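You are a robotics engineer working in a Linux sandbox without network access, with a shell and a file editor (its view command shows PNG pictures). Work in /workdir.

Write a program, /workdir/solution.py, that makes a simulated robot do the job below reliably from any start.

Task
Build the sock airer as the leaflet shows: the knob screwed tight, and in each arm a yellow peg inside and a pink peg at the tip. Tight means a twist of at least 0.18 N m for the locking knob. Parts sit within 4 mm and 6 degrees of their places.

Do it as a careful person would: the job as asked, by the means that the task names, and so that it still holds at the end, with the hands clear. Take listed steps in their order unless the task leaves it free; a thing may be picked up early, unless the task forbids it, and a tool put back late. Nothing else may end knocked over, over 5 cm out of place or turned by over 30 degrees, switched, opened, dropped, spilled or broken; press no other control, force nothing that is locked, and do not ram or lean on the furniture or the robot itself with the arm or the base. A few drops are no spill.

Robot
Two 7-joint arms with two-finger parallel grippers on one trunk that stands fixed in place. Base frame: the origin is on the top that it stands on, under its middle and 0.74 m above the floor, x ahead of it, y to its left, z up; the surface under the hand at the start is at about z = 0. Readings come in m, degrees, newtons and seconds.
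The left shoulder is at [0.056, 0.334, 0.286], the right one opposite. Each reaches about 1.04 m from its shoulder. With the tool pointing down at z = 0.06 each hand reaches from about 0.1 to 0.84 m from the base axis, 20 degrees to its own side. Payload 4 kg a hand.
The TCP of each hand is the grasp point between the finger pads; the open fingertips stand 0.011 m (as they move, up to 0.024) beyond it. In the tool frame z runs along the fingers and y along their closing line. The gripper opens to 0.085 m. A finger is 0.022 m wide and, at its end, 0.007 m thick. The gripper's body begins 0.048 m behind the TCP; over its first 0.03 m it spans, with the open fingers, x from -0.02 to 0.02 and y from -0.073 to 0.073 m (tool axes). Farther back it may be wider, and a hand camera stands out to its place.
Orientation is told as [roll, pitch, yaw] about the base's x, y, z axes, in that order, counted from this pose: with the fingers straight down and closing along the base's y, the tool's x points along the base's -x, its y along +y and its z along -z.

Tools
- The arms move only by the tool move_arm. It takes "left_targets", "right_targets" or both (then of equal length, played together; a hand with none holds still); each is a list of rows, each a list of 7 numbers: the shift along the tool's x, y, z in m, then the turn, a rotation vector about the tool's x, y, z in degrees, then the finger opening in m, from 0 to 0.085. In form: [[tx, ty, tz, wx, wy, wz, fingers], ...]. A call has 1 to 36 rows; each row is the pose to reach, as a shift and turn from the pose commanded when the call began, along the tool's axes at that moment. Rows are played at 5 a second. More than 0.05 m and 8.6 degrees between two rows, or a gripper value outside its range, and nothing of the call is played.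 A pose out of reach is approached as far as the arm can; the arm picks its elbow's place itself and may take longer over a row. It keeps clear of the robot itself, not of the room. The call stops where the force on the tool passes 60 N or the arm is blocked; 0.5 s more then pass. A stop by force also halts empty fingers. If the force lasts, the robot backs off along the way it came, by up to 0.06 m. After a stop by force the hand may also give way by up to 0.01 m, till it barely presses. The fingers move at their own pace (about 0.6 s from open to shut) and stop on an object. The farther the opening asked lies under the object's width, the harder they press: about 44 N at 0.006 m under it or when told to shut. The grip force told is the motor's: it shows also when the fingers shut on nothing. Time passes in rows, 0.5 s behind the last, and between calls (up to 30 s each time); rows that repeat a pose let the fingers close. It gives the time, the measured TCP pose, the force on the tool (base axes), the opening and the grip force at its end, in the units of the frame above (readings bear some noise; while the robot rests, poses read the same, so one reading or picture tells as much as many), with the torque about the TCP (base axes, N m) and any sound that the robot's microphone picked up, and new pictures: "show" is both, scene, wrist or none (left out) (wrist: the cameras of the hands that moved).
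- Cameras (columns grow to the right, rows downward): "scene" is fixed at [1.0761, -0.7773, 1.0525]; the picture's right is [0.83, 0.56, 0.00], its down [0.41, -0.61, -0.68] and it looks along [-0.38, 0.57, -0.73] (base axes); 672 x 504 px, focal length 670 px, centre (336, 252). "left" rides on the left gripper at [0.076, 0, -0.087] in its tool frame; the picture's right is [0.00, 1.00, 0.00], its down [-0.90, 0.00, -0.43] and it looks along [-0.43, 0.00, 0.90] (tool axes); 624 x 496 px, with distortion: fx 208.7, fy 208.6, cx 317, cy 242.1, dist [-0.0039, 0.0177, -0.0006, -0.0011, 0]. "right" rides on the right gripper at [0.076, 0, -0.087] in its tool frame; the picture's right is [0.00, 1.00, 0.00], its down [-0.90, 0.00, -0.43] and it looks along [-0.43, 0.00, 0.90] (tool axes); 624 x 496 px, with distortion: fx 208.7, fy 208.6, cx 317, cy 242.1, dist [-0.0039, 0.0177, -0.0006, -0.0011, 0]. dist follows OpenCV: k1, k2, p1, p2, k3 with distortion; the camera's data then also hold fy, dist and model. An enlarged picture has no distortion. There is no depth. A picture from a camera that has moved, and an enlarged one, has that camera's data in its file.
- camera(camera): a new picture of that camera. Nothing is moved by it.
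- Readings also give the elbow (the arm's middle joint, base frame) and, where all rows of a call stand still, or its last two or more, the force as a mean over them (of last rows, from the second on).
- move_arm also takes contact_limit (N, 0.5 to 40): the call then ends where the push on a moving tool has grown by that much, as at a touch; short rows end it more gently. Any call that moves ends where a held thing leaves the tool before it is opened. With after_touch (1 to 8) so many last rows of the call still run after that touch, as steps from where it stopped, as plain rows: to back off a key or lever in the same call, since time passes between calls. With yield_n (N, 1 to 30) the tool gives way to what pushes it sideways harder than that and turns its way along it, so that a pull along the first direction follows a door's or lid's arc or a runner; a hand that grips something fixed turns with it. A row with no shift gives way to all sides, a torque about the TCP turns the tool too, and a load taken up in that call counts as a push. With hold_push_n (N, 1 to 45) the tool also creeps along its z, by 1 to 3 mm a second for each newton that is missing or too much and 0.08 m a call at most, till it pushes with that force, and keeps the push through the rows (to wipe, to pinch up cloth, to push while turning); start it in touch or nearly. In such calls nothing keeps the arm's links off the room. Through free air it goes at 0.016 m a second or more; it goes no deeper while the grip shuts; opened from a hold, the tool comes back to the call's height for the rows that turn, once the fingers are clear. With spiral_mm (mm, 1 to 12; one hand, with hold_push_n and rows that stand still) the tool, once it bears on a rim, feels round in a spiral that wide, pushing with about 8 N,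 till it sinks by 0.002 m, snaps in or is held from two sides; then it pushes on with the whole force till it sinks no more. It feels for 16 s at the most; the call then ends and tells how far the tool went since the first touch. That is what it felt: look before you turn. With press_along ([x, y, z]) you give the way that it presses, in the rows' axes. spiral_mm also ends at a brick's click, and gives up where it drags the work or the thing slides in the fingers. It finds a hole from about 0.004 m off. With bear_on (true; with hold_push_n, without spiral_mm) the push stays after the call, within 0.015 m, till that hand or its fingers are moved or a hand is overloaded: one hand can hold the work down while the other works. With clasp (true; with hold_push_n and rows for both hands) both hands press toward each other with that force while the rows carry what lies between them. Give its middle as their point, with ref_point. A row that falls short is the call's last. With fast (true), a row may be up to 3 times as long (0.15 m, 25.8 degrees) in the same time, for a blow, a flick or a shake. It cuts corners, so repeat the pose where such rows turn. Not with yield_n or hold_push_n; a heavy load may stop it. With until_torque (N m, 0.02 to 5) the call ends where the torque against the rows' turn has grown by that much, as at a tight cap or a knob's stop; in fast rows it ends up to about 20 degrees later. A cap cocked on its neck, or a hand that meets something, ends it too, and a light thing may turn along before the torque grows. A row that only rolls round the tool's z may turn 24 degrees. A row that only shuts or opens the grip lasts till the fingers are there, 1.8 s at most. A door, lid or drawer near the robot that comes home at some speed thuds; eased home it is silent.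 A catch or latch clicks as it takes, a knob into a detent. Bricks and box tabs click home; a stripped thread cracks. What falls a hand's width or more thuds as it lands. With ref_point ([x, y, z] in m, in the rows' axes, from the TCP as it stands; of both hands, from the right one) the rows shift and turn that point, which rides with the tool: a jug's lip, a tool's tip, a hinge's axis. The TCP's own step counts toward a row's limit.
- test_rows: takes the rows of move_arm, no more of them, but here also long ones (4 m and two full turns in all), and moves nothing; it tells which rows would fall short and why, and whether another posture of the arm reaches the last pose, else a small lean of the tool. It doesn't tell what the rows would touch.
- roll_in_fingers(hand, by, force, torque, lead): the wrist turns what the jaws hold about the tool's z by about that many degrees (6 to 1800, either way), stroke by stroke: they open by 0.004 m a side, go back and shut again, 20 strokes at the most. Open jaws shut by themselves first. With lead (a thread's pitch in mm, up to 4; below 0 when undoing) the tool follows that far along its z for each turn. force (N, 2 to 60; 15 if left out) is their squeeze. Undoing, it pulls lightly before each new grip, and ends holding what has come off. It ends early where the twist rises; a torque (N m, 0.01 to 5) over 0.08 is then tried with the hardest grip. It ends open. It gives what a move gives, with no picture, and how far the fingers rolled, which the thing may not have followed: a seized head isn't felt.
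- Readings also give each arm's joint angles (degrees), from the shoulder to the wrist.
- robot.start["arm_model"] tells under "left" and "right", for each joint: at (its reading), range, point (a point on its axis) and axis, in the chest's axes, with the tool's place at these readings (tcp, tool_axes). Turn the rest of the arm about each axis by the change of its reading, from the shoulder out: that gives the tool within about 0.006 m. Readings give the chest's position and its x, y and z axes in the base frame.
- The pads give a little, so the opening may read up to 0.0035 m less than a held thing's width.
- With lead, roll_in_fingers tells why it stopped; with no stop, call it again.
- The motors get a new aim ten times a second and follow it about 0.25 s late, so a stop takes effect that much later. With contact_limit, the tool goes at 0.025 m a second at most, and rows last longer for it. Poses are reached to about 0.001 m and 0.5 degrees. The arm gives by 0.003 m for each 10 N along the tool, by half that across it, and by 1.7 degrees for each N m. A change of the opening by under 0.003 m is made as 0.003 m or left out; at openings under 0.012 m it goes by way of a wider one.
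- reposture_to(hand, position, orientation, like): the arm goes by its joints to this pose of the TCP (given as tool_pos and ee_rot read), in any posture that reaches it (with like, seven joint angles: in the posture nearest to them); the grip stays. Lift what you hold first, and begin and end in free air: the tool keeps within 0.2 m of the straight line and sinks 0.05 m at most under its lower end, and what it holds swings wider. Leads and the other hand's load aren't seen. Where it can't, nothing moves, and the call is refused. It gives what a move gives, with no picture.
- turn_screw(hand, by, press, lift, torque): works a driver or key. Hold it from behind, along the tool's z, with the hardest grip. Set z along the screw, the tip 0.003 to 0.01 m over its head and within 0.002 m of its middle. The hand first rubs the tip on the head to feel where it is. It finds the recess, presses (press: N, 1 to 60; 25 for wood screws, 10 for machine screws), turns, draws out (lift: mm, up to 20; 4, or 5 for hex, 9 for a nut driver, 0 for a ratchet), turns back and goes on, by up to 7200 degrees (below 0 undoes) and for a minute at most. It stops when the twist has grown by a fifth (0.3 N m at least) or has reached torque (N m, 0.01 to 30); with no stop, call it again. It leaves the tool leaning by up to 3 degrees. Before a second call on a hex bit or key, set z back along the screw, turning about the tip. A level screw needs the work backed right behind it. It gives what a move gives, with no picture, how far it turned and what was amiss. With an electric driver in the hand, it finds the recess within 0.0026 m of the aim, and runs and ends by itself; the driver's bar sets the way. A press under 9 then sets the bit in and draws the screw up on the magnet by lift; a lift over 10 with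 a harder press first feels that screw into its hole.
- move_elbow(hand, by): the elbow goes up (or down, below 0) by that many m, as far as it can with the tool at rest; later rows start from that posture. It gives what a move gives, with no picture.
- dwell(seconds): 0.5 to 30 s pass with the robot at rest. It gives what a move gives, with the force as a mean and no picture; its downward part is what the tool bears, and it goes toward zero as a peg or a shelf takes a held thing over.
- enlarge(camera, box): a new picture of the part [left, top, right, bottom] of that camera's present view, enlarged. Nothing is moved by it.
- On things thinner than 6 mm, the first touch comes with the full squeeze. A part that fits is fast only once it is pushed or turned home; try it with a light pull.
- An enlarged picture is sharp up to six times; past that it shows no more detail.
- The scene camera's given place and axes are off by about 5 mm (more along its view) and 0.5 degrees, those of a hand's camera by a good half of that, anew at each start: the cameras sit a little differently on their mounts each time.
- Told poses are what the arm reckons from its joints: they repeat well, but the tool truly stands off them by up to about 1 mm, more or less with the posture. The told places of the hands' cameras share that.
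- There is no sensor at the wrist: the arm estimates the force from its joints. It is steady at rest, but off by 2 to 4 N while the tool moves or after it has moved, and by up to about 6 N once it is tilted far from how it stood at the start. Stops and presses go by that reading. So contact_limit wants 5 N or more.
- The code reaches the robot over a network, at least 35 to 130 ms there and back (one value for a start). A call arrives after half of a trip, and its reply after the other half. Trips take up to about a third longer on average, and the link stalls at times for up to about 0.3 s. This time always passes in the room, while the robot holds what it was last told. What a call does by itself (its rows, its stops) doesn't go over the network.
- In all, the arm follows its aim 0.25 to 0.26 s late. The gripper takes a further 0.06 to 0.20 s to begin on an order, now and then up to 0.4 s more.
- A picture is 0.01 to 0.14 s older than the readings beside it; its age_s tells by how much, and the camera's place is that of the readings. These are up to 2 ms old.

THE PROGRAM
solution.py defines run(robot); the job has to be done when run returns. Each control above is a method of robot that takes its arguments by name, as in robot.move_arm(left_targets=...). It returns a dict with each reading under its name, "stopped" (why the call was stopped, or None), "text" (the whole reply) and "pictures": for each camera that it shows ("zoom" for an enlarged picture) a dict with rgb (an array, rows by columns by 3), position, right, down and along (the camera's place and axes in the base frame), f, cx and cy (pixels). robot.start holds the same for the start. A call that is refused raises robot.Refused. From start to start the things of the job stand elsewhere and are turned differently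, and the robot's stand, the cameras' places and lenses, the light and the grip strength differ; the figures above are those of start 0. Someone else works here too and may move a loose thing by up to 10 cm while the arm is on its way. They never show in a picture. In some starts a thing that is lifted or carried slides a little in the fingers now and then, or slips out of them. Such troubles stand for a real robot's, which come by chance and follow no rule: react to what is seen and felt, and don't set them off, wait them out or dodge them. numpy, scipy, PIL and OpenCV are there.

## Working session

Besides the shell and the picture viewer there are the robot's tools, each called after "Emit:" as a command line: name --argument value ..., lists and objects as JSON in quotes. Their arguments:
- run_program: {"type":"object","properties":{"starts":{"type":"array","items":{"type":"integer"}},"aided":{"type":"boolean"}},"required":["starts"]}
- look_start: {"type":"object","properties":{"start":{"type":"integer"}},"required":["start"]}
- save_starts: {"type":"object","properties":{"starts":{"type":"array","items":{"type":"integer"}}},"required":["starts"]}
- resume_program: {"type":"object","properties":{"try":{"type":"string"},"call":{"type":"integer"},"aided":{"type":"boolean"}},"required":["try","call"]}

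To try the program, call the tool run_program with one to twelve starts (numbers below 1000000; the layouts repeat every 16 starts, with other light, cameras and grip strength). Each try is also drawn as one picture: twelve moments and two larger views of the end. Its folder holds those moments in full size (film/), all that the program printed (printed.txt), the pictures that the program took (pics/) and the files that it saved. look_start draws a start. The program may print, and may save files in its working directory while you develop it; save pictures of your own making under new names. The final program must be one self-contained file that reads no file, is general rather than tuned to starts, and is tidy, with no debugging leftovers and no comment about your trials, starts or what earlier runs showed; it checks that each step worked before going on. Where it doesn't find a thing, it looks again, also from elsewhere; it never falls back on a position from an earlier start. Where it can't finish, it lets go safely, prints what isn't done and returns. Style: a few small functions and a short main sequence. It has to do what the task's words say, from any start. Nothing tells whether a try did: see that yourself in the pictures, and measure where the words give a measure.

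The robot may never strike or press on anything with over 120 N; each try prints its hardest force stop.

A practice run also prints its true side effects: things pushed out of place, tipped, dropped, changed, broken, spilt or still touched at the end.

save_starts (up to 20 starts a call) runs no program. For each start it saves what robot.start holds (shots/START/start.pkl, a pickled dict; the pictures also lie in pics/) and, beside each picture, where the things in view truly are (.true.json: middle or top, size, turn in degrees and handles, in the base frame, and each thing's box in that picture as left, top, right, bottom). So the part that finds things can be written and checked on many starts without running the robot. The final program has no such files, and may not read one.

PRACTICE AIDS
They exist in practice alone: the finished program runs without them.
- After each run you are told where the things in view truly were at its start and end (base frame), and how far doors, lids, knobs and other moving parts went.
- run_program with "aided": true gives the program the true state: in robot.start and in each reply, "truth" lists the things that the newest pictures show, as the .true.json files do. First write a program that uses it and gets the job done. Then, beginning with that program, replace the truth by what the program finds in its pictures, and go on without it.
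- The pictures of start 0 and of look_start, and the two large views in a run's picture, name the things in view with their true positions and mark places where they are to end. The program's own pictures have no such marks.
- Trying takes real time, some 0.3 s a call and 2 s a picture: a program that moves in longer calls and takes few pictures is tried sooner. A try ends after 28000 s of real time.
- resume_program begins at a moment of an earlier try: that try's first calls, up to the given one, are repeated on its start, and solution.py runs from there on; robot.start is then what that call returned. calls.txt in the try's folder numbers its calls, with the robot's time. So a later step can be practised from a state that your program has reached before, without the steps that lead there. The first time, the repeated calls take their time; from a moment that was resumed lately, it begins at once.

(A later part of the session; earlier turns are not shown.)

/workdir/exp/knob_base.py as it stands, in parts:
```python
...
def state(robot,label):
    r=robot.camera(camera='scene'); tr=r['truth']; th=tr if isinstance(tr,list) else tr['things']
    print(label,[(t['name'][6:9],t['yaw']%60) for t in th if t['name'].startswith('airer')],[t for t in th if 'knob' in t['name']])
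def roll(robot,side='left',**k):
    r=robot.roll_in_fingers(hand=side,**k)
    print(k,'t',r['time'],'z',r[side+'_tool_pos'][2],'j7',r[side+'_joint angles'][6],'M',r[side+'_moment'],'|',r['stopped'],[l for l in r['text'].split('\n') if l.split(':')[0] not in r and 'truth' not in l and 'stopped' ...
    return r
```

```bash
cd /workdir && cat tmp/src_027/90_main.py; cat tmp/src_027/00_head.py; cat exp/knob_base.py; cat exp/dbg.py; cat exp/twist.py
```

```text
# ---------------------------------------------------------------- the job

def next_step(room, kind):
    """Does the next thing that brings a part of this kind nearer to its seat."""
    holding = [hand for hand in room.hands if hand.held]
    proud = [seat for seat in room.seats if seat.kind is kind and seat.part and not seat.home]
    if holding:
        deliver(room, holding[0])
    elif proud:
        drive_home(room, proud[0])
    elif room.lying(kind) and not room.stale:
        pick_up(room, kind)
    else:
        survey(room, kind)
        if not room.lying(kind):
            raise Trouble(f"no {kind.name} is in sight")


def in_order(room, kinds):
    """Reviews the airer and straightens its arms; tells whether all parts of these kinds were as they should be."""
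    review(room)
    crooked = [(seat, T) for seat, T in crooked_arms(room) if seat.drives < 4]
    for seat, T in crooked:
        straighten(room, seat, T)
    return not crooked and not any(room.unfinished(kind) for kind in kinds)


def take_stock(room):
    """After a mishap: notes what has left the fingers and draws the hands away from the work."""
    for hand in room.hands:
        if hand.held and hand.opening < 4:
            room.leads.append((hand.held.middle, hand.held.kind))
            hand.held = None
        elif hand.held:
            hand.held.mishaps += 1
        rows = straight(hand.T, shifted(hand.T, Z * 0.04), 0.01)
        if (hand.T[2, 3] < LOW and hand.passable(hand.T, hand.posture, rows, room.besides(hand.held))
                and not withdraw(hand, rows[-1][2, 3])):
            let_go(hand, hand.opening + 14)


def mount_all(room, kind, problems):
    """Fits all parts of a kind and reviews the airer; after a mishap it looks round anew. Tells whether it got done."""
    lost, kinds = not room.fixtures, KINDS[:KINDS.index(kind) + 1]
    for _ in range(18 + 7 * kind.count):
        try:
            if lost:
                get_bearings(room)
                lost = False
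            if not any(seat.kind is kind for seat in room.seats):
                room.add_seats(kind)
            due = [other for other in kinds if room.unfinished(other)]
            if due:
                next_step(room, due[0])
            elif kind is HUBS or in_order(room, kinds):
                return True
        except problems as problem:
            print(f"Looking again: {problem}.")
            with contextlib.suppress(*problems):
                take_stock(room)
            lost = True
    return False


def run(robot):
    room, problems = Room(robot), (Trouble, robot.Refused)
    all(mount_all(room, kind, problems) for kind in KINDS)
    for hand in room.hands:
        with contextlib.suppress(*problems):
            if hand.held:
                put_down(room, hand)
        with contextlib.suppress(*problems):
            hand.park(room.things)
    undone = [f"{kind.name} ({room.unfinished(kind)} of {kind.count})" for kind in KINDS if room.unfinished(kind)]
    print("Not done: " + ", ".join(undone) if undone else "The airer is built.")
"""Builds the sock airer: hub, six arms, locking knob, six yellow and six pink pegs.

Every thing is a solid model that is fitted to the edges in the hand cameras' pictures. A part is
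gripped where there is room, passed to the other hand if it lies the wrong way up, measured against
its seat in one picture, pushed home and looked at again. Poses are 4 x 4 matrices in the base frame,
in metres; the models' dimensions are in millimetres.
"""
import contextlib
import itertools
from collections import namedtuple
from functools import cached_property, lru_cache

import cv2
import numpy as np
from scipy import ndimage
from scipy.spatial import ConvexHull
from scipy.spatial.transform import Rotation

MM = 0.001
X, Y, Z = np.eye(3)
DOWN = np.diag([-1.0, 1.0, -1.0])


import numpy as np
def state(robot,label):
    r=robot.camera(camera='scene'); tr=r['truth']; th=tr if isinstance(tr,list) else tr['things']
    print(label,[(t['name'][6:9],t['yaw']%60) for t in th if t['name'].startswith('airer')],[t for t in th if 'knob' in t['name']])
def roll(robot,side='left',**k):
    r=robot.roll_in_fingers(hand=side,**k)
    print(k,'t',r['time'],'z',r[side+'_tool_pos'][2],'j7',r[side+'_joint angles'][6],'M',r[side+'_moment'],'|',r['stopped'],[l for l in r['text'].split('\n') if l.split(':')[0] not in r and 'truth' not in l and 'stopped' not in l][:3],{x:r[x] for x in r if 'roll' in x})
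    return r
import pickle,time,sys
np.set_printoptions(precision=2,suppress=True,linewidth=200)
LOG=[]; OUT=open('trace.txt','w'); CLOCK=[0,time.time()]
_print=print
def say(*a): _print(f'{CLOCK[0]:6.1f}/{time.time()-CLOCK[1]:4.0f}',*a,file=OUT,flush=True)
def show6(x): return np.round(x*[1e3,1e3,1e3,57.3,57.3,57.3],1)
NAMES={id(v):k for k,v in dict(STAND=STAND,HEXAGON=HEXAGON,STUD=STUD,HUB=HUB,ARM=ARM,KNOB=KNOB,PEG=PEG,PEG_TRAY=PEG_TRAY,ARM_TRAY=ARM_TRAY,LEAFLET=LEAFLET,COLUMN=COLUMN,UPPER_ARM=UPPER_ARM,FOREARM=FOREARM).items()}
def pack(bodies): return [(NAMES[id(b.solid)],b.T.copy(),b.colour) for b in bodies if id(b.solid) in NAMES]
def where(T): return f"p={np.round(T[:3,3]*1e3,1)} yaw={yaw_of(T):.1f} tilt={tilt_of(T):.1f}"
def caller(n=2):
    f=sys._getframe(n); names=[]
    while f and len(names)<2:
        if f.f_code.co_name not in('inner','best_fit','refit','<genexpr>','<listcomp>','<lambda>','line','play') and not f.f_code.co_name.startswith('_'): names.append(f.f_code.co_name)
        f=f.f_back
    return '<'.join(names)
_call=Hand.call; NCALL=[0]
def _call2(self,control,**k):
    r=_call(self,control,**k); CLOCK[0]=r.get('time',CLOCK[0]); NCALL[0]+=1
    if control!='enlarge':
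        rows=k.get(self.side+'_targets',[])
        say(f"   c{NCALL[0]} {self.side[0]} {control if not rows else len(rows)} {caller()} p={np.round(self.T[:3,3]*1e3,1)} F={self.read('wrist_force')} op={self.read('opening')*1e3:.1f}",self.read('joint angles').round() if len(rows)>5 or not rows else '',(r['stopped'] or '')[:130],*[l[:200] for l in r['text'].split('\n') if l.split(':')[0] not in r and 'mean' not in l and 'stopped' not in l][:2])
    return r
Hand.call=_call2
_look=Hand.look
def _look2(self,point=None,radius=1.0):
    v=_look(self,point,radius); p=dict(self.readings['pictures']['zoom']); p['rgb']=cv2.imencode('.jpg',p['rgb'],[1,93,cv2.IMWRITE_JPEG_SAMPLING_FACTOR,cv2.IMWRITE_JPEG_SAMPLING_FACTOR_444])[1]
    v.entry=dict(tag=f'v{len(LOG)}',why=caller(),pic=p,mount=self.mount,white=self.white,side=self.side,hands=[(x.T,x.opening*MM) for x in (self,self.other)],point=point,things=pack(ROOM[0].things),bodies=[],fits=[]); LOG.append(v.entry)
    tr=self.readings.get('truth'); v.entry['truth']=tr
    if tr and point is not None and v.entry['why'].startswith(('inspect','measure_loose')):
        try:
            things=tr if isinstance(tr,list) else tr['things']; t=min(things,key=lambda t:np.linalg.norm(np.array(t['centre'])-point))
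            say('  truth',t['name'],t['centre'],t['yaw'],t['tilt'],t['foot_top_z'])
        except Exception as x: say('  truth?',repr(x),str(tr)[:200])
    return v
Hand.look=_look2
DEPTH=[0]
def _wrap(name):
    fn=globals()[name]
    def inner(body,*a,**k):
        DEPTH[0]+=1; t=time.time()
        try: f=fn(body,*a,**k)
        finally: DEPTH[0]-=1
        if not DEPTH[0]:
            views=[x for y in a for x in (y if isinstance(y,list) else [y]) if isinstance(x,View)]
            e=views[0].entry; e['bodies']+=pack([body.at(f.T)]); e['fits'].append((body.T.copy(),f.score,f.seen))
            say(f" fit {e['tag']} {caller()} {body.colour or ''}{NAMES[id(body.solid)]} {where(f.T)} score={f.score:.2f} seen={f.seen:.0f} cov={f.covered:.2f} d={show6(difference(f.T,body.T))} {time.time()-t:.1f}s")
        return f
    globals()[name]=inner
for _n in('fit','best_fit','refit'):
    if _n in globals(): _wrap(_n)
_identify=identify
def identify(kind,view,rough,others,likely=None):
    DEPTH[0]+=1; t=time.time()
    try: f=_identify(kind,view,rough,others,likely)
    finally: DEPTH[0]-=1
    e=view.entry; e['bodies']+=pack([Part(kind,f.T)]); e['fits'].append((rough,f.score,f.seen)); e['likely']=likely
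    say(f" idn {e['tag']} {caller()} {kind.name} {where(f.T)} score={f.score:.2f} seen={f.seen:.0f} cov={f.covered:.2f}", '' if likely is None else f'd={show6(difference(f.T,likely))}',f"{time.time()-t:.1f}s")
    return f
def _step(name,owner=None):
    fn=getattr(owner,name) if owner else globals()[name]
    def inner(*a,**k):
        if not owner: say('>>',name,*[x.side if isinstance(x,Hand) else x.name if isinstance(x,Kind) else x.kind.name if isinstance(x,Seat) else '' for x in a])
        t=time.time(); r=fn(*a,**k)
        if owner: say('  plan',name,r and {k:(round(float(v),3) if isinstance(v,float) else v.side if isinstance(v,Hand) else (v.family,v.width) if isinstance(v,Grasp) else np.round(v.T[:3,3]*1e3) if isinstance(v,(Seat,Body)) else v if isinstance(v,int) else '') for k,v in r._asdict().items() if k not in('away','spin','place')},f'{time.time()-t:.1f}s')
        elif name in('enter','screw','push','withdraw'): say('<<',name,r)
        elif name=='inspect': say('<< inspect home',a[1].home)
        return r
    setattr(owner,name,inner) if owner else globals().__setitem__(name,inner)
for _n in 'survey pick_up pass_over put_down enter push withdraw screw insert leave_in_seat drive_home straighten review inspect follow_stand take_stock explore'.split(): _step(_n)
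for _n in ('pickup','handover'): _step(_n,Planner)
TROUBLES=[]
def print(*a):
    say('!!',*a); TROUBLES.append(f"{CLOCK[0]:.0f}:"+' '.join(map(str,a)).replace('Looking again: ','').replace('the ','')); save()
    if len(TROUBLES)>MAXT: raise KeyboardInterrupt
MAXT=8
_run=run
def run(robot):
    import traceback
    try: _run(robot)
    except KeyboardInterrupt: pass
    except Exception: say(traceback.format_exc()); _print(traceback.format_exc()[-600:])
    finally:
        save(); _print(' | '.join(TROUBLES),f'real {time.time()-CLOCK[1]:.0f}s')
ROOM=[None]; _init=Room.__init__
def _init2(self,robot): _init(self,robot); ROOM[0]=self
Room.__init__=_init2
def save():
    room=ROOM[0]; pickle.dump(LOG,open('log.pkl','wb'))
    pickle.dump(dict(things=pack(room.things),mounts=[h.mount for h in room.hands],start={k:v for k,v in room.hands[0].robot.start.items() if k!='truth'}),open('room.pkl','wb'))
_in_order=in_order; DONE=set()
def state(room,label):
    tr=room.hands[0].readings.get('truth'); th=(tr if isinstance(tr,list) else tr['things']) if tr else []
    say('STATE',label,'model',np.round([s.swing for s in room.seats_for(HUBS,ARMS)],1),'stand',round(yaw_of(room.stand.T)%60,1),'truth',[(t['name'][6:],t['yaw']%60) for t in th if t['name'].startswith('airer')])
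_review=review
def review(room): _review(room); state(room,'review')
def in_order(room,kinds):
    if len(kinds) not in DONE and len(kinds)!=4:
        DONE.add(len(kinds)); review(room)
        if abs(room.seats[0].swing)<2.5:
            a={2:7,3:-7,5:-7}[len(kinds)]; arm=room.seated(ARMS)[3]; c=room.stand.T[:3,3]; say('TWIST',a)
            hand,T=hover_over(room,arm,arm.T,(72,0,0),50,(0,180),(0,-20,20,-40,40)); grip(hand,T,19)
            for k in range(1,8): hand.line(swung(T,c,Z,a*k/7)); say('  moment',hand.read('moment'))
            let_go(hand,50)
        room.seats[0].drives=0
    return _in_order(room,kinds)
```

```bash
cd /workdir && ls runs | tail -30; ls exp; sed -n 300,315p runs/027_start134/calls.txt | cut -c1-260; echo; sed -n 418,430p runs/028_start138/calls.txt | cut -c1-260; cat runs/029*/printed.txt | cut -c1-400
```

```text
023_start77
024_start83
024_start88
024_start91
024_start93
025_start101
025_start102
025_start104
025_start105
025_start106
025_start108
025_start96
025_start98
026_start101
026_start110
026_start111
026_start117
027_start128
027_start129
027_start130
027_start131
027_start132
027_start133
027_start134
027_start135
028_start134
028_start136
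028_start137
028_start138
029_start138
base.py
dbg.py
e1.py
e2.py
g1.py
kin.py
knob_base.py
p0.py
p1.py
p2.py
p3.py
p4.py
probe.py
q1.py
q2.py
s1.py
s2.py
state.py
twist.py
300 385.0 s enlarge
301 385.9 s move_arm
302 387.3 s move_arm
303 388.1 s move_arm
304 388.8 s move_arm
305 389.6 s move_arm
306 391.2 s move_arm
307 391.2 s enlarge
308 454.0 s roll_in_fingers
309 513.3 s roll_in_fingers
310 579.4 s roll_in_fingers
311 580.2 s move_arm
312 581.2 s move_arm
313 581.2 s enlarge
314 586.0 s move_arm
315 588.5 s reposture_to

418 592.5 s move_arm
419 593.9 s move_arm
420 594.1 s enlarge
421 658.6 s roll_in_fingers
422 718.3 s roll_in_fingers
423 782.8 s roll_in_fingers
424 783.7 s move_arm
425 784.8 s move_arm
426 784.9 s enlarge
427 790.1 s move_arm
428 792.8 s reposture_to
429 796.6 s move_arm
430 796.8 s enlarge
before [('sta', 21.0), ('hub', 21.0), ('arm', 21.0), ('arm', 21.0), ('arm', 21.0), ('arm', 21.0), ('arm', 21.0)] []
{'by': 1800, 'lead': 1.25, 'force': 15} t 802.3 z 0.177 j7 -53.2 M [-0.42, -0.03, 0.15] | it turns too hard, or the strokes slip, at about 0.55 N m [] {'fingers rolled': 484.0}
rise [('sta', 21.0), ('hub', 21.0), ('arm', 21.0), ('arm', 21.0), ('arm', 21.0), ('arm', 21.0), ('arm', 21.0)] []
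{'by': 200, 'lead': 1.25, 'force': 15, 'torque': 0.15} t 814.1 z 0.177 j7 -53.6 M [-0.23, 0.03, -0.23] | the twist at the wrist rose to the torque asked for [] {'fingers rolled': 0.0}
0.15 [('sta', 21.0), ('hub', 21.0), ('arm', 21.0), ('arm', 21.0), ('arm', 21.0), ('arm', 21.0), ('arm', 21.0)] []
{'by': 200, 'lead': 1.25, 'force': 15, 'torque': 0.22} t 825.9 z 0.1769 j7 -53.9 M [-0.26, 0.07, 0.0] | the twist at the wrist rose to the torque asked for [] {'fingers rolled': 0.0}
0.22 [('sta', 21.0), ('hub', 21.0), ('arm', 21.0), ('arm', 21.0), ('arm', 21.0), ('arm', 21.0), ('arm', 21.0)] []
{'by': 200, 'lead': 1.25, 'force': 15, 'torque': 0.28} t 837.8 z 0.1769 j7 -53.6 M [-0.38, -0.21, -0.02] | the twist at the wrist rose to the torque asked for [] {'fingers rolled': 1.0}
0.28 [('sta', 21.0), ('hub', 21.0), ('arm', 21.0), ('arm', 21.0), ('arm', 21.0), ('arm', 21.0), ('arm', 21.0)] []
{'by': 200, 'lead': 1.25, 'force': 15, 'torque': 0.33} t 849.6 z 0.1768 j7 -53.2 M [-0.32, 0.11, -0.17] | the twist at the wrist rose to the torque asked for [] {'fingers rolled': 1.0}
0.33 [('sta', 21.0), ('hub', 21.0), ('arm', 21.0), ('arm', 20.0), ('arm', 20.0), ('arm', 21.0), ('arm', 21.0)] []
{'by': 200, 'lead': 1.25, 'force': 15, 'torque': 0.38} t 863.3 z 0.1765 j7 -29.4 M [-0.3, -0.08, -0.02] | the twist at the wrist rose to the torque asked for [] {'fingers rolled': 22.0}
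0.38 [('sta', 21.0), ('hub', 20.0), ('arm', 21.0), ('arm', 20.0), ('arm', 20.0), ('arm', 20.0), ('arm', 20.0)] []
{'by': -120, 'lead': -1.25, 'force': 40} t 882.0 z 0.1767 j7 -137.4 M [-0.28, 0.1, 0.02] | None [] {'fingers rolled': -120.0}
loose [('sta', 21.0), ('hub', 21.0), ('arm', 20.0), ('arm', 20.0), ('arm', 19.0), ('arm', 20.0), ('arm', 20.0)] []
{'by': 400, 'lead': 1.25, 'force': 15, 'torque': 0.3} t 898.2 z 0.1766 j7 -95.2 M [-0.37, -0.05, 0.07] | the twist at the wrist rose to the torque asked for [] {'fingers rolled': 97.0}
again [('sta', 21.0), ('hub', 20.0), ('arm', 20.0), ('arm', 20.0), ('arm', 19.0), ('arm', 20.0), ('arm', 20.0)] []
{'by': -120, 'lead': -1.25, 'force': 40} t 924.4 z 0.1767 j7 -149.0 M [-0.17, -0.18, 0.02] | None [] {'fingers rolled': -120.0}
loose [('sta', 21.0), ('hub', 21.0), ('arm', 20.0), ('arm', 21.0), ('arm', 19.0), ('arm', 21.0), ('arm', 21.0)] []
{'by': 400, 'lead': 1.25, 'force': 15, 'torque': 0.3} t 940.8 z 0.1768 j7 -95.5 M [-0.27, 0.22, -0.09] | the twist at the wrist rose to the torque asked for [] {'fingers rolled': 97.0}
again [('sta', 21.0), ('hub', 20.0), ('arm', 20.0), ('arm', 20.0), ('arm', 19.0), ('arm', 20.0), ('arm', 20.0)] []
```

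```bash
cd /workdir && cat tmp/src_027/70_room.py
```

```text
# ---------------------------------------------------------------- what stands where

CROOKED = 2.5
TRAYS = {"arm tray": [ARMS], "peg tray": [HUBS, KNOBS, YELLOW_PEGS, PINK_PEGS]}


def credible(body, found):
    return found.score > (0.42 if body.solid is PEG else 0.55) and found.seen > 35


class Room:
    """The hands, and the things on the table as they were last seen."""

    def __init__(self, robot):
        readings = dict(robot.start)
        self.hands = left, right = Hand(robot, readings, "left"), Hand(robot, readings, "right")
        left.other, right.other, self.busy = right, left, left
        self.fixtures, self.loose, self.seats = {}, [], []
        self.leads, self.failed_grips, self.surveys, self.stale = [], [], 0, True

    @property
    def stand(self):
        return self.fixtures["stand"]

    @property
    def things(self):
        return [*self.fixtures.values(), *self.loose, *self.seated(*KINDS)]

    def besides(self, *bodies):
        return [thing for thing in self.things if thing not in bodies]

    def obstacles(self, hand, part):
        """What a hand has to keep clear of while it handles a part."""
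        return [*self.besides(part), *hand.other.parked_bodies, hand.column]

    def lying(self, kind):
        return [part for part in self.loose if part.kind is kind]

    def seated(self, *kinds):
        return [seat.part for seat in self.seats if seat.kind in kinds and seat.part]

    @contextlib.contextmanager
    def trying(self, grip):
        """Notes a grip as failed if the steps toward it run into trouble."""
        try:
            yield
        except Trouble:
            self.failed_grips.append(grip)
            raise

    def doubted(self, part):
        return sum(np.linalg.norm(T[:3, 3] - part.middle) < 0.03 for T in self.failed_grips) > 1

    def unseen(self, kind):
        """How many parts of a kind are neither on the airer nor known to lie somewhere."""
        return kind.count - len(self.seated(kind)) - sum(not self.doubted(part) for part in self.lying(kind))

    def unfinished(self, kind):
        return kind.count - sum(seat.home for seat in self.seats if seat.kind is kind)

    def free_seats(self, kind):
        return [seat for seat in self.seats if seat.kind is kind and not seat.part]

    def add_seats(self, kind):
        """Notes the seats that the parts fitted so far offer to a kind."""
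        if kind is HUBS or kind is KNOBS:
            self.seats.append(Seat(kind, self.stand, (0, 0, COLLAR_TOP + (HUB_HEIGHT + BAR_HEIGHT) * (kind is KNOBS))))
        elif kind is ARMS:
            self.seats += [Seat(kind, *self.seated(HUBS), (SOCKET_RADIUS, 0, HUB_HEIGHT), 60 * k) for k in range(6)]
        else:
            hole = INNER_HOLE if kind is YELLOW_PEGS else OUTER_HOLE
            self.seats += [Seat(kind, arm, (hole, 0, BAR_HEIGHT)) for arm in self.seated(ARMS)]

    def move(self, body, T):
        """Gives a body of the airer a new place and heading; what sits on it goes along."""
        T = levelled(T, body.T[2, 3])
        for seat in self.seats:
            if seat.holder is body and seat.part:
                self.move(seat.part, T @ inverse(body.T) @ seat.part.T)
        body.T = T

    def go(self, hand, T, opening=None, onward=()):
        """Takes one hand to a pose, with the other out of its way."""
        hand.other.park(self.things)
        self.busy = hand
        hand.travel(T, self.things, opening, onward)

    def view_from(self, point, distance, choice=0, **options):
        """Brings a camera near a point, from another side for each choice, and gives its hand."""
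        def handiness(hand):
            return bool(hand.held), abs(np.linalg.norm(hand.kinematics.shoulder - point) - 0.5)

        for hand in sorted(self.hands, key=handiness):
            vantages = list(itertools.islice(hand.vantages(point, distance, self.things, **options), 3 * choice + 1))
            if vantages:
                self.go(hand, vantages[-1], OPEN)
                return hand
        raise Trouble("no camera gets there")


def find_fixtures(room):
    """Looks over the whole table with both hands for the leaflet, the stand and the trays."""
    views, found = [], {}
    for stops in (((0, 0), (35, 0), (35, 25)), ((-30, 0), (15, 25), (55, 0))):
        for hand, stop in itertools.product(room.hands, stops):
            room.go(hand, hand.lookout(*stop))
            views.append(hand.look())
        chart, found = Chart(views, (), 0.008, (0.45, 0), (0.48, 0.76), 0.004, 3), {}
        for name, fixture in FIXTURES.items():
            best = find_fixture(fixture, chart, views, [*found.values(), *room.seated(*KINDS)])
            if best.score > 0.35:
                found[name] = Body(fixture.solid, levelled(best.T, 0))
        if len(found) == len(FIXTURES):
            break
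    moved = {name: body for name, body in found.items()
             if name not in room.fixtures or gap(body.T, room.fixtures[name].T)[0] > 0.008}
    if "stand" in moved and "stand" in room.fixtures:
        follow_stand(room, moved.pop("stand").T[:3, 3])
    room.fixtures.update(moved)
    if "stand" not in room.fixtures:
        raise Trouble("the stand is not to be seen")


def follow_stand(room, position):
    """Moves the airer to where its stand is now seen, and measures how it has turned."""
    def evidence(yaw):
        motion = room.stand.T @ upright((0, 0, 0), yaw) @ inverse(room.stand.T)
        return sum(found.evidence for part in room.seated(HUBS, ARMS) for found in slide(part.at(motion @ part.T), view, (), 2.5))

    room.move(room.stand, pose(position, room.stand.T[:3, :3]))
    top = apply(room.stand.T, Z * 0.13)
    view = room.view_from(top, 0.26).look(top, 0.14)
    room.move(room.stand, refit(room.stand, view, room.seated(*KINDS), standing(5, 0.1), 8).T)
    room.move(room.stand, room.stand.T @ upright((0, 0, 0), max(sorted(range(-30, 30), key=abs), key=evidence)))


def measure_hexagon(room, views):
    """Turns the bare stand as its hexagon shows in the views."""
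    T = room.stand.T
    starts = [T @ upright((0, 0, 0), yaw) for yaw in range(-30, 30, 10)]
    found = best_fit(Body(HEXAGON, T), starts, views, [Body(STUD, T), *room.loose], standing(1, 10), 1.0)
    if found.score > 0.5:
        room.move(room.stand, upright(T[:3, 3], yaw_of(found.T)))


def white_of(stand, views):
    """The colour that the stand's white foot has in the views, of brightness one."""
    points = apply(stand.T, lathe((35, 14), (50, 13), (65, 11)) * MM)
    colours = np.vstack([sample(view.image, view.project(points)[None])[0][
        view.shows(view.project(points)) & ~hidden(points, view.eye, view.hands, 0.005)] for view in views])
    colours = colours[(colours.max(axis=1) < 245) & (np.ptp(colours, axis=1) < 0.25 * colours.max(axis=1))]
    return np.median(colours / colours.mean(axis=1, keepdims=True), axis=0) if len(colours) > 10 else np.ones(3)


def calibrate_camera(room, hand):
    """Measures the stand from three sides, and with it how the hand's camera sits and how it tints."""
    point, views, sides = apply(room.stand.T, Z * 0.125), [], []
    for apart in (0, 100, 100, 50, 50):
        vantages = (T for T in hand.vantages(point, 0.2, room.things) if all(gap(T, B)[1] > apart for B in sides))
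        if len(sides) < 3 and (T := next(vantages, None)) is not None:
            room.go(hand, T)
            sides.append(T)
            views.append(hand.look(point, 0.06))
    if not views:
        raise Trouble("no camera gets to the stand")
    mount, T = calibrate(room.stand, views, spring((10, 10, 0.2), 0.05))
    if fit(room.stand.at(T), views, (), standing(0.1, 0.1), 0.4).score < 0.55:
        raise Trouble("the stand is not where it was")
    room.move(room.stand, T)
    hand.mount, hand.white, hand.calibrated = mount, white_of(room.stand, views), True
    measure_hexagon(room, views)


def explore(room, point, kinds, choice):
    """Looks at the table round a point and notes the parts of these kinds that are not yet known."""
    hand = room.view_from(point, 0.36, choice)
    wide = hand.look()
    for tray in (room.fixtures[name] for name in TRAYS if name in room.fixtures):
        if np.linalg.norm(tray.middle - point) < 0.15:
            found = refit(tray, hand.look(tray.middle, 0.16), room.besides(tray), standing(5, 2), 8)
            tray.T = levelled(found.T, 0) if found.score > 0.35 else tray.T
    for kind in kinds:
        known = [body for body in room.things if body.solid is LEAFLET or getattr(body, "kind", None) is kind]
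        for rough in sightings(kind, wide, known, point) if room.unseen(kind) > 0 else ():
            if room.unseen(kind) > 0:
                found = identify(kind, hand.look(rough[:3, 3], kind.solid.radius + 0.018), rough, room.things)
                part = Part(kind, found.T)
                if credible(part, found) and (kind.colour or found.score > 0.62):
                    room.loose.append(part)


def get_bearings(room):
    """Finds the fixtures, and at first also how the cameras sit."""
    room.stale = True
    find_fixtures(room)
    for hand in room.hands[::-1]:
        if not hand.calibrated:
            calibrate_camera(room, hand)


def survey(room, kind):
    """Finds the loose parts anew: in the trays, where they were last seen and, till one of a kind is found, all over."""
    leads, room.leads = room.leads + [(part.middle, part.kind) for part in room.loose], []
    room.loose, choice, room.surveys, room.stale = [], room.surveys % 3, room.surveys + 1, False
    grid = np.array([(x, y, 0) for x in (0.22, 0.45, 0.68) for y in (-0.5, -0.25, 0, 0.25, 0.5)])
    last = next((point for point, other in leads if other is kind), room.stand.middle)
    grid = sorted([last * [1, 1, 0], *grid], key=lambda point: np.linalg.norm(point - last))
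    places = [(room.fixtures[name].middle, kinds, False) for name, kinds in TRAYS.items() if name in room.fixtures]
    places += [(point * [1, 1, 0], [other], False) for point, other in leads] + [(point, [kind], True) for point in grid]
    visited = []
    for point, kinds, afield in places:
        kinds = [other for other in kinds if room.unseen(other) > 0
                 and not any(other in seen and np.linalg.norm(point - there) < 0.1 for there, seen in visited)]
        if kinds and not (afield and room.unseen(kind) < room.unfinished(kind)):
            visited.append((point, kinds))
            with contextlib.suppress(Trouble):
                explore(room, point, kinds, choice)


def measure_loose(room, hand, part):
    """Looks at a lying part from close by, unless the airer hides it from there."""
    view, others = hand.look(part.middle, part.solid.radius + 0.018), room.besides(part)
    if fit(part, [view], others, spring(0.1, 0.1), 0.2).seen < 45:
        return
    found = identify(part.kind, view, upright(part.middle, yaw_of(part.T)), others, part.T)
    if not credible(part, found):
        raise Trouble(f"the {part.kind.name} is not where it was")
    part.T = found.T


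def held_fit(part, tool, opening, view, others):
    """Fits a part in the fingers: as it was held or, where that fails to explain the view, slid and swung between the pads."""
    R, pads = tool[:3, :3], apply(tool, Z * (fingertip(opening) - 6) * MM)
    found = refit(part, view, others, spring((2, 1.5, 2), (1.5, 3, 1.5), R), 4)
    if found.score > (0.55 if part.colour else 0.7) and found.covered > 0.9:
        return found
    poses = [swung(part.T, pads, R[:, 1], way * angle) for way in (1, -1) for angle in range(6, 97, 6)]
    poses += [swung(part.T, part.middle, part.T[:3, 0], angle) for angle in (-28, 28) if part.kind is ARMS]
    moved = refit(part, view, others, spring((3, 1.5, 3), 3, R), 10, poses)
    return moved if moved.evidence > found.evidence + 4 else found


def measure_held(room, hand, looking=None):
    """Looks how the part sits in a hand's fingers, with that hand's camera or another's; tells whether it is seen there."""
    part = hand.held
    view = (looking or hand).look(part.middle, part.solid.radius + 0.015)
    found = held_fit(part, hand.T, hand.opening, view, room.besides(part))
    if part.kind is ARMS:
        flipped = fit(part.at(found.T @ OTHER_FACE), [view], room.besides(part), spring(2, 2), 1.0)
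        found = flipped if flipped.evidence * flipped.score > found.evidence * found.score + 7 else found
    seen = found.score > (0.45 if part.colour else 0.55) and found.covered > 0.8
    if seen:
        part.T = found.T
        hand.take(part)
    return seen


def swivels(body):
    """Other poses that an arm can take in its socket."""
    return [body.T @ upright((0, 0, 0), angle) for angle in (-7.5, -5, -2.5, 2.5, 5, 7.5) if body.solid is ARM]


def measure_seat(room, hand, seat):
    """Looks at the body that offers a seat, or at the stand for a hidden hub; tells whether it is about where it should be."""
    on_stand = seat.holder is room.stand
    view = hand.look(seat.T[:3, 3] + Z * seat.kind.entry * on_stand, 0.035 if on_stand else 0.05)
    for body in [seat.holder] + [room.stand] * (seat.kind is ARMS):
        stiffness = spring((2, 2, 0.7), (0.5, 0.5, 0.1 if body is room.stand else 2))
        found = refit(body, view, room.besides(body), stiffness, 6, swivels(body))
        if credible(body, found):
            point = apply(inverse(body.T), seat.T[:3, 3])
            T = upright(apply(found.T, point), yaw_of(found.T)) @ pose(-point)
            room.move(room.stand, shifted(room.stand.T, T[:3, 3] - body.T[:3, 3]))
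            room.move(body, T)
            if seat.kind is HUBS and not seat.part:
                measure_hexagon(room, [view])
            return True
    return False


def seated_fit(part, home, view, others):
    """Fits a part that stands in its seat, at home or higher."""
    fits = []
    for height in np.arange(0, part.kind.entry, 0.008):
        start = shifted(home, Z * height)
        fits.append(refit(part.at(start), view, others, spring(4, (1.5, 2, 4), home[:3, :3]), 8, swivels(part.at(start))))
        if fits[-1].score > 0.75 and fits[-1].covered > 0.95:
            break
    return max(fits, key=lambda found: found.evidence)


def inspect(room, seat, hand=None):
    """Looks how a part sits in its seat, if need be from other sides, and notes whether it is home."""
    part, seat.home = seat.part, False
    for choice in range(3):
        hand = hand if hand and not choice else room.view_from(seat.T[:3, 3], 0.2, choice, pitches=(-25, -40))
        if choice:
            measure_seat(room, hand, seat)
        home = seat.T @ seat.offset(part.T).spin
        found = seated_fit(part, home, hand.look(part.middle, part.solid.radius + 0.015), room.besides(part))
        offset = seat.offset(found.T)
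        if credible(part, found) and found.covered > 0.85 and offset.aside < 0.01 and offset.above > -0.005:
            seat.home = offset.above < seat.slack and offset.angle < 10
            part.T = levelled(found.T, home[2, 3]) if seat.home else found.T
            return hand
    room.leads.append((part.middle, part.kind))
    seat.part, seat.drives = None, 0
    raise Trouble(f"the {part.kind.name} is not in its seat")


def review(room):
    """Looks down on the airer, notes how its arms stand and inspects every part that is not plainly there."""
    top = apply(room.stand.T, Z * 0.14)
    view, doubtful = room.view_from(top, 0.25).look(top, 0.135), []
    for seat in room.seats:
        if seat.part and seat.kind is not HUBS:
            found = refit(seat.part, view, room.besides(seat.part), spring((3, 3, 1), (1, 3, 3)), 6, swivels(seat.part))
            if not credible(seat.part, found):
                doubtful.append(seat)
            elif seat.kind is ARMS:
                room.move(seat.part, found.T)
            else:
                seat.part.T = levelled(found.T, seat.part.T[2, 3])
    for seat in doubtful:
        inspect(room, seat)


def crooked_arms(room):
    """The arms' seats in which the arm has swung from the way that the others show, each with the pose that it should have."""
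    seats = [seat for seat in room.seats if seat.kind is ARMS]
    angles = np.array([yaw_of(inverse(seat.T) @ seat.part.T) for seat in seats])
    return [(seat, seat.part.T @ upright((0, 0, 0), -angle))
            for seat, angle in zip(seats, angles - np.median(angles)) if abs(angle) > CROOKED]
```

```bash
cd /workdir && cp -r src tmp/src_028exp && cp tmp/src_027/* src/ && cat exp/knob_base.py - > solution.py <<'EOF'
def run(robot):
    state(robot,'before')
    roll(robot,by=1800,lead=1.25,force=15,torque=0.38)
    state(robot,'after')
EOF
grep -n "roll_in" runs/028_start138/trace.txt | cut -c1-330 | head; cat runs/027_start134/printed.txt | head -20; ls runs/027_start134
```

```text
593: 658.6/ 700    c421 l roll_in_fingers screw<leave_in_seat p=[505.6 -84.4 180.1] F=[1.3 1.2 0.7] op=50.8 [ 24.  54. -47.  59.  37.  80. 167.] 
594: 718.3/ 769    c422 l roll_in_fingers screw<leave_in_seat p=[505.4 -83.7 178.1] F=[ 0.1  0.5 -0.3] op=50.8 [ 24.  53. -45.  59.  34.  79. 158.] 
595: 782.8/ 861    c423 l roll_in_fingers screw<leave_in_seat p=[505.9 -84.4 177.5] F=[1.1 1.4 0.3] op=50.5 [ 41.  47.  -2.  59.   0.  74. -17.] the twist at the wrist rose to the torque asked for
653: 839.2/ 925    c455 l roll_in_fingers screw<drive_home p=[505.3 -83.1 173.1] F=[ 1.2  2.6 -0.4] op=51.3 [  41.   47.   -5.   60.    4.   73. -111.] the twist at the wrist rose to the torque asked for
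714: 910.1/1002    c496 l roll_in_fingers screw<drive_home p=[504.7 -82.5 173.8] F=[0.6 1.4 0.5] op=51.3 [ 41.  47.  -4.  60.   3.  73. -88.] the twist at the wrist rose to the torque asked for
778: 986.0/1073    c540 r roll_in_fingers screw<drive_home p=[504.9 -82.1 173.5] F=[ 0.2 -2.4 -1.7] op=50.0 [ 26.  34.  -5.  85.   3.  61. -92.] the twist at the wrist rose to the torque asked for
1137:1284.1/1446    c780 l roll_in_fingers screw<drive_home p=[505.3 -82.8 173.6] F=[ 1.4  1.9 -0.1] op=50.8 [ 38.  48. -11.  60.   9.  74. -65.] the twist at the wrist rose to the torque asked for
1187:1337.9/1512    c806 l roll_in_fingers screw<drive_home p=[505.2 -83.  174. ] F=[ 0.   2.9 -0.6] op=50.5 [ 35.  48. -18.  60.  14.  74. -46.] the twist at the wrist rose to the torque asked for
1235:1383.5/1571    c830 r roll_in_fingers screw<drive_home p=[504.3 -82.  173.4] F=[ 1.5 -2.  -2.1] op=50.0 [  31.   34.    3.   86.   -2.   61. -153.] the twist at the wrist rose to the torque asked for
1296:1435.9/1641    c866 r roll_in_fingers screw<drive_home p=[505.1 -81.8 172.7] F=[-0.3 -1.1 -2. ] op=49.7 [ 23.  34. -10.  85.   6.  61. -88.] the twist at the wrist rose to the torque asked for
The airer is built.
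calls.txt
film
film.png
pics
printed.txt
solution.py
```

Emit:
resume_program --try "028_start138" --call 422 --aided true

```text
start 138: the program ran to its end; ended at 785 s after 3 calls; force stops 0; side effects: none; picture: runs/030_start138/film.png
truly, at the start (base frame, m): airer stand middle [0.506, -0.084, 0.077], turned 21.0 degrees; airer hub middle [0.445, 0.195, 0.017], turned 90.0 degrees; airer arm middle [0.639, -0.352, 0.023], turned 99.0 degrees; yellow sock peg middle [0.615, 0.179, 0.029], turned 90.0 degrees; pink sock peg middle [0.615, 0.223, 0.029], turned 90.0 degrees; airer arm middle [0.594, -0.359, 0.023], turned 99.0 degrees; yellow sock peg middle [0.615, 0.267, 0.029], turned 90.0 degrees; pink sock peg middle [0.615, 0.311, 0.029], turned 90.0 degrees; airer arm middle [0.52, -0.299, 0.02], turned -171.0 degrees; yellow sock peg middle [0.57, 0.223, 0.029], turned 90.0 degrees; pink sock peg middle [0.567, 0.088, 0.024], turned 124.0 degrees; airer arm middle [0.503, -0.374, 0.023], turned 99.0 degrees; yellow sock peg middle [0.57, 0.311, 0.029], turned 90.0 degrees; pink sock peg middle [0.57, 0.267, 0.029], turned 90.0 degrees; airer arm middle [0.457, -0.382, 0.023], turned 99.0 degrees; yellow sock peg middle [0.525, 0.179, 0.029], turned 90.0 degrees
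truly, at the end (base frame, m): airer stand middle [0.506, -0.084, 0.077], turned 21.0 degrees; airer hub middle [0.506, -0.084, 0.118], turned 21.0 degrees; airer arm middle [0.518, -0.011, 0.125], turned 81.0 degrees; yellow sock peg middle [0.615, 0.179, 0.029], turned 90.0 degrees; pink sock peg middle [0.615, 0.223, 0.029], turned 90.0 degrees; airer arm middle [0.563, -0.13, 0.126], turned -39.0 degrees; yellow sock peg middle [0.615, 0.267, 0.029], turned 90.0 degrees; pink sock peg middle [0.615, 0.311, 0.029], turned 90.0 degrees; airer arm middle [0.437, -0.11, 0.126], turned -159.0 degrees; yellow sock peg middle [0.57, 0.223, 0.029], turned 90.0 degrees; pink sock peg middle [0.567, 0.088, 0.024], turned 124.0 degrees; airer arm middle [0.449, -0.037, 0.126], turned 141.0 degrees; yellow sock peg middle [0.57, 0.311, 0.029], turned 90.0 degrees; pink sock peg middle [0.57, 0.267, 0.029], turned 90.0 degrees; airer arm middle [0.575, -0.057, 0.126], turned 21.0 degrees; yellow sock peg middle [0.525, 0.179, 0.029], turned 90.0 degrees
before [('sta', 21.0), ('hub', 21.0), ('arm', 21.0), ('arm', 21.0), ('arm', 21.0), ('arm', 21.0), ('arm', 21.0)] []
{'by': 1800, 'lead': 1.25, 'force': 15, 'torque': 0.38} t 784.5 z 0.1771 j7 16.8 M [-0.09, 0.13, 0.08] | the twist at the wrist rose to the torque asked for [] {'fingers rolled': 425.0}
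after [('sta', 21.0), ('hub', 21.0), ('arm', 21.0), ('arm', 21.0), ('arm', 21.0), ('arm', 21.0), ('arm', 21.0)] []
```

```bash
cd /workdir && cp tmp/solution_027.py solution.py && sed -n 580,660p runs/028_start138/trace.txt | cut -c1-260
```

```text
 588.6/ 620    c414 l 1 try_seat<insert p=[503.9 -84.4 211.9] F=[ 0.5  1.2 -0.9] op=34.0  
 588.6/ 620 >> enter left  
 590.0/ 621    c415 l 1 enter<try_seat p=[506.1 -83.9 192.3] F=[ 0.4  3.4 -0.9] op=34.0  
 590.8/ 622    c416 l 1 trim<enter p=[505.2 -84.8 191.2] F=[-0.3  2.9 -0.4] op=34.0  
 591.6/ 623    c417 l 1 trim<enter p=[505.2 -84.7 191.3] F=[-0.4  2.8 -0.3] op=34.0  
 592.5/ 623    c418 l 1 trim<enter p=[504.7 -84.1 190.6] F=[ 0.6  2.1 -0.1] op=34.0  
 593.9/ 625    c419 l 4 enter<try_seat p=[505.1 -84.3 182. ] F=[ 0.3 -0.2 -0.7] op=34.0  
 593.9/ 625 << enter [ 0.4  3.4 -0.9]
 593.9/ 625 >> push left locking knob   
 593.9/ 625 << push 0.0
 593.9/ 626  fit v118 held_fit<measure_held blueKNOB p=[505.8 -84.  148.1] yaw=20.6 tilt=0.1 score=0.82 seen=245 cov=1.00 d=[ 0.2 -0.4 -0.  -0.3  0.1  0.1] 0.3s
 593.9/ 626 >> leave_in_seat  left 
 593.9/ 626 >> screw left
 658.6/ 700    c421 l roll_in_fingers screw<leave_in_seat p=[505.6 -84.4 180.1] F=[1.3 1.2 0.7] op=50.8 [ 24.  54. -47.  59.  37.  80. 167.] 
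 718.3/ 769    c422 l roll_in_fingers screw<leave_in_seat p=[505.4 -83.7 178.1] F=[ 0.1  0.5 -0.3] op=50.8 [ 24.  53. -45.  59.  34.  79. 158.] 
 782.8/ 861    c423 l roll_in_fingers screw<leave_in_seat p=[505.9 -84.4 177.5] F=[1.1 1.4 0.3] op=50.5 [ 41.  47.  -2.  59.   0.  74. -17.] the twist at the wrist rose to the torque asked for
 782.8/ 861 << screw True
 783.7/ 862    c424 l 1 fingers<let_go p=[505.8 -84.5 177.5] F=[1.1 1.4 0.3] op=50.5  
 784.8/ 863    c425 l 2 let_go<leave_in_seat p=[506.6 -83.1 237.9] F=[-0.2  1.2 -0.3] op=50.5  
 784.8/ 863 >> inspect  locking knob left
 784.8/ 864   truth airer hub [0.506, -0.084, 0.118] 14.0 0 [0.105, 0.131]
 784.8/ 864  fit v119 seated_fit<inspect blueKNOB p=[505.7 -84.2 141.2] yaw=20.7 tilt=0.0 score=0.75 seen=325 cov=1.00 d=[ 0.2 -0.3  0.6  0.   0.   0.1] 0.3s
 784.8/ 864 << inspect home True
 784.8/ 864 >> review 
 790.1/ 868    c427 l 17 travel<park p=[423.5 538.8 359.5] F=[ 1.2  2.4 -1.2] op=50.5 [-13.  15.  24.  80.  -6.  86.   6.] 
 792.8/ 869    c428 l reposture_to repose<park p=[423.6 539.7 359.7] F=[ 0.1  1.2 -2.3] op=50.5 [-29.  15.   2.  80.  -0.  86.   0.] 
 796.6/ 872    c429 r 12 travel<go p=[481.  -71.1 298. ] F=[ 0.4 -0.6 -3. ] op=85.3 [ 23.  27. -14.  74.   6.  80. -66.] 
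 796.6/ 873  fit v120 review<review ARM p=[528.3 -77.9 130.5] yaw=13.8 tilt=1.0 score=0.84 seen=386 cov=1.00 d=[ 0.7 -1.7 -0.1  0.9  0.3 -7.1] 0.2s
 796.6/ 873  fit v120 review<review ARM p=[511.4 -58.7 130.3] yaw=73.9 tilt=6.3 score=0.90 seen=303 cov=1.00 d=[ 3.4  2.2 -0.3 -0.4  6.3 -6.7] 0.1s
 796.6/ 873  fit v120 review<review ARM p=[489.4 -66.6 130.7] yaw=133.8 tilt=0.2 score=0.95 seen=262 cov=1.00 d=[ 1.9  3.   0.1  0.2 -0.  -7. ] 0.1s
 796.6/ 873  fit v120 review<review ARM p=[482.7 -88.4 130.5] yaw=-166.3 tilt=0.7 score=0.90 seen=293 cov=1.00 d=[-1.2  4.2 -0.1  0.6  0.2 -7.1] 0.1s
 796.6/ 873  fit v120 review<review ARM p=[ 497.3 -105.2  129.9] yaw=-106.1 tilt=7.2 score=0.95 seen=334 cov=1.00 d=[-3.3  1.  -0.7  0.8  7.1 -7.5] 0.1s
 796.6/ 873  fit v120 review<review ARM p=[ 521.8 -100.   130.6] yaw=-46.3 tilt=0.3 score=0.93 seen=276 cov=1.00 d=[-2.4 -1.1  0.   0.1 -0.3 -7.3] 0.0s
 796.6/ 873  fit v120 review<review blueKNOB p=[505.6 -83.4 140.7] yaw=20.6 tilt=0.3 score=0.83 seen=282 cov=1.00 d=[-0.1  0.8  0.1  0.1  0.2 -0. ] 0.1s
 796.6/ 873 STATE review model [-6.8 -0.   0.1  0.  -0.1  0.1 -0.1] stand 20.6 truth [('stand', 20.0), ('hub', 14.0), ('arm', 14.0), ('arm', 14.0), ('arm', 14.0), ('arm', 14.0), ('arm', 14.0)]
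 796.6/ 873 >> review 
 798.4/ 874    c431 r 1 travel<go p=[481.7 -70.4 297.8] F=[ 0.3 -0.7 -3. ] op=85.3  
 798.4/ 875  fit v121 review<review ARM p=[528.3 -77.2 130.3] yaw=13.4 tilt=1.4 score=0.87 seen=379 cov=1.00 d=[-0.   0.6 -0.3  1.4  0.5 -0.4] 0.1s
 798.4/ 875  fit v121 review<review ARM p=[511.3 -58.6 130.3] yaw=73.9 tilt=6.4 score=0.90 seen=299 cov=1.00 d=[-0.1  0.1 -0.3 -0.1  6.4 -0.1] 0.1s
 798.4/ 875  fit v121 review<review ARM p=[489.3 -66.6 130.7] yaw=133.8 tilt=0.3 score=0.95 seen=260 cov=1.00 d=[-0.1 -0.   0.1  0.3 -0.  -0. ] 0.0s
 798.4/ 875  fit v121 review<review ARM p=[482.6 -88.4 130.4] yaw=-166.3 tilt=0.7 score=0.91 seen=293 cov=1.00 d=[-0.1  0.  -0.2  0.7  0.3  0. ] 0.1s
 798.4/ 875  fit v121 review<review ARM p=[ 497.1 -105.3  129.9] yaw=-106.1 tilt=7.3 score=0.95 seen=335 cov=1.00 d=[-0.1 -0.  -0.7  1.2  7.2 -0. ] 0.0s
 798.4/ 875  fit v121 review<review ARM p=[ 521.7 -100.1  130.6] yaw=-46.4 tilt=0.3 score=0.94 seen=276 cov=1.00 d=[-0.1 -0.   0.  -0.  -0.3 -0. ] 0.0s
 798.4/ 875  fit v121 review<review blueKNOB p=[505.5 -83.4 140.7] yaw=20.6 tilt=0.2 score=0.82 seen=282 cov=1.00 d=[-0.1  0.   0.1  0.1  0.2  0. ] 0.1s
 798.4/ 875 STATE review model [-6.8 -0.3  0.2  0.  -0.   0.1 -0.1] stand 20.6 truth [('stand', 20.0), ('hub', 14.0), ('arm', 14.0), ('arm', 14.0), ('arm', 14.0), ('arm', 14.0), ('arm', 14.0)]
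 798.4/ 875 >> straighten  hub
 803.0/ 878    c433 r 12 travel<park p=[ 421.3 -538.4  359.5] F=[-1.7 -2.  -1.4] op=85.3 [-29.  14.   2.  80.  -1.  86.   1.] 
 806.8/ 881    c434 l 15 travel<go p=[520.7  12.6 212. ] F=[-0.2  2.1 -0.2] op=50.5 [  32.   38.   -4.   70.    3.   72. -117.] 
 807.6/ 881    c435 l 1 trim<grip p=[520.1  13.2 176.9] F=[ 1.   0.8 -0.2] op=50.5  
 808.5/ 882    c436 l 1 trim<grip p=[519.8  13.4 176.4] F=[ 1.3  0.8 -0.2] op=50.5  
 809.3/ 883    c437 l 1 trim<grip p=[519.2  12.9 176.8] F=[ 1.1  1.3 -1.1] op=50.5  
 811.0/ 884    c438 l 1 grip<straighten p=[519.7  12.4 150.2] F=[ 0.5  1.  -1.1] op=50.5  
 811.8/ 884    c439 l 1 trim<grip p=[520.4  12.6 151.5] F=[ 0.7  1.  -0.7] op=50.5  
 812.6/ 885    c440 l 1 trim<grip p=[519.6  13.6 151.4] F=[ 1.4  1.2 -1.2] op=50.5  
 813.6/ 885    c441 l 1 trim<grip p=[520.   12.3 151.9] F=[2.  1.1 0.2] op=50.5  
 814.8/ 888    c442 l 1 fingers<grip p=[521.5  12.8 151.8] F=[ 4.6  1.3 -0.5] op=19.2  
 815.6/ 890    c443 l 1 trim<straighten p=[521.2  13.  151.5] F=[6.6 1.1 0.4] op=19.2  
 816.5/ 892    c444 l 1 trim<straighten p=[520.8  12.9 151.8] F=[ 7.4 -0.4 -0.3] op=19.2  
 817.3/ 895    c445 l 1 trim<straighten p=[520.4  13.4 151.8] F=[ 7.8  0.4 -0.3] op=19.2  
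 819.0/ 898    c446 l 1 fingers<let_go p=[520.4  13.4 151.8] F=[ 0.7  1.6 -0.8] op=50.0  
 820.0/ 899    c447 l 2 let_go<straighten p=[515.6  12.6 210.9] F=[-0.4  2.2 -0.1] op=50.0  
 820.0/ 899 >> drive_home  locking knob
 821.5/ 900    c448 l 4 travel<go p=[506.  -83.3 232.8] F=[ 1.4  1.4 -1.2] op=47.3  
 821.5/ 900 >> inspect  locking knob left
 821.5/ 900   truth airer hub [0.505, -0.083, 0.118] 18.0 0 [0.105, 0.131]
 821.5/ 901  fit v122 seated_fit<inspect blueKNOB p=[505.4 -83.6 141. ] yaw=20.3 tilt=0.1 score=0.75 seen=282 cov=1.00 d=[-0.1  0.2  0.4 -0.1  0.  -0.2] 0.2s
 821.5/ 901 << inspect home True
 822.7/ 901    c450 l 1 travel<go p=[505.9 -83.5 234.4] F=[ 0.7  1.6 -1.5] op=47.3  
 823.6/ 902    c451 l 1 trim<drive_home p=[504.4 -84.  192.4] F=[0.4 1.3 0.3] op=47.3  
 824.5/ 903    c452 l 1 trim<drive_home p=[506.  -83.4 194.1] F=[0.4 2.7 1.2] op=47.3  
 825.3/ 904    c453 l 1 trim<drive_home p=[505.8 -83.5 193.8] F=[0.5 1.8 1.2] op=47.3  
 826.8/ 905    c454 l 1 drive_home<next_step p=[505.1 -83.5 173. ] F=[0.3 2.1 0.3] op=47.3  
 826.8/ 905 >> screw left
 839.2/ 925    c455 l roll_in_fingers screw<drive_home p=[505.3 -83.1 173.1] F=[ 1.2  2.6 -0.4] op=51.3 [  41.   47.   -5.   60.    4.   73. -111.] the twist at the wrist rose to the torque asked for
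 839.2/ 925 << screw True
 840.2/ 925    c456 l 2 drive_home<next_step p=[505.4 -83.9 234. ] F=[-0.6  1.2 -0.1] op=51.3  
 840.2/ 925 >> inspect  locking knob left
 840.2/ 926   truth airer hub [0.505, -0.083, 0.118] 17.0 0 [0.105, 0.131]
 840.2/ 926  fit v123 seated_fit<inspect blueKNOB p=[505.3 -83.2 141.1] yaw=20.1 tilt=0.1 score=0.75 seen=322 cov=1.00 d=[-0.2  0.7  0.5 -0.   0.1 -0.5] 0.3s
 840.2/ 927  fit v123 seated_fit<inspect blueKNOB p=[505.3 -83.1 141.1] yaw=20.1 tilt=0.0 score=0.75 seen=304 cov=1.00 d=[-0.2  0.7 -7.5  0.   0.  -0.4] 0.2s
 840.2/ 927 << inspect home True
```

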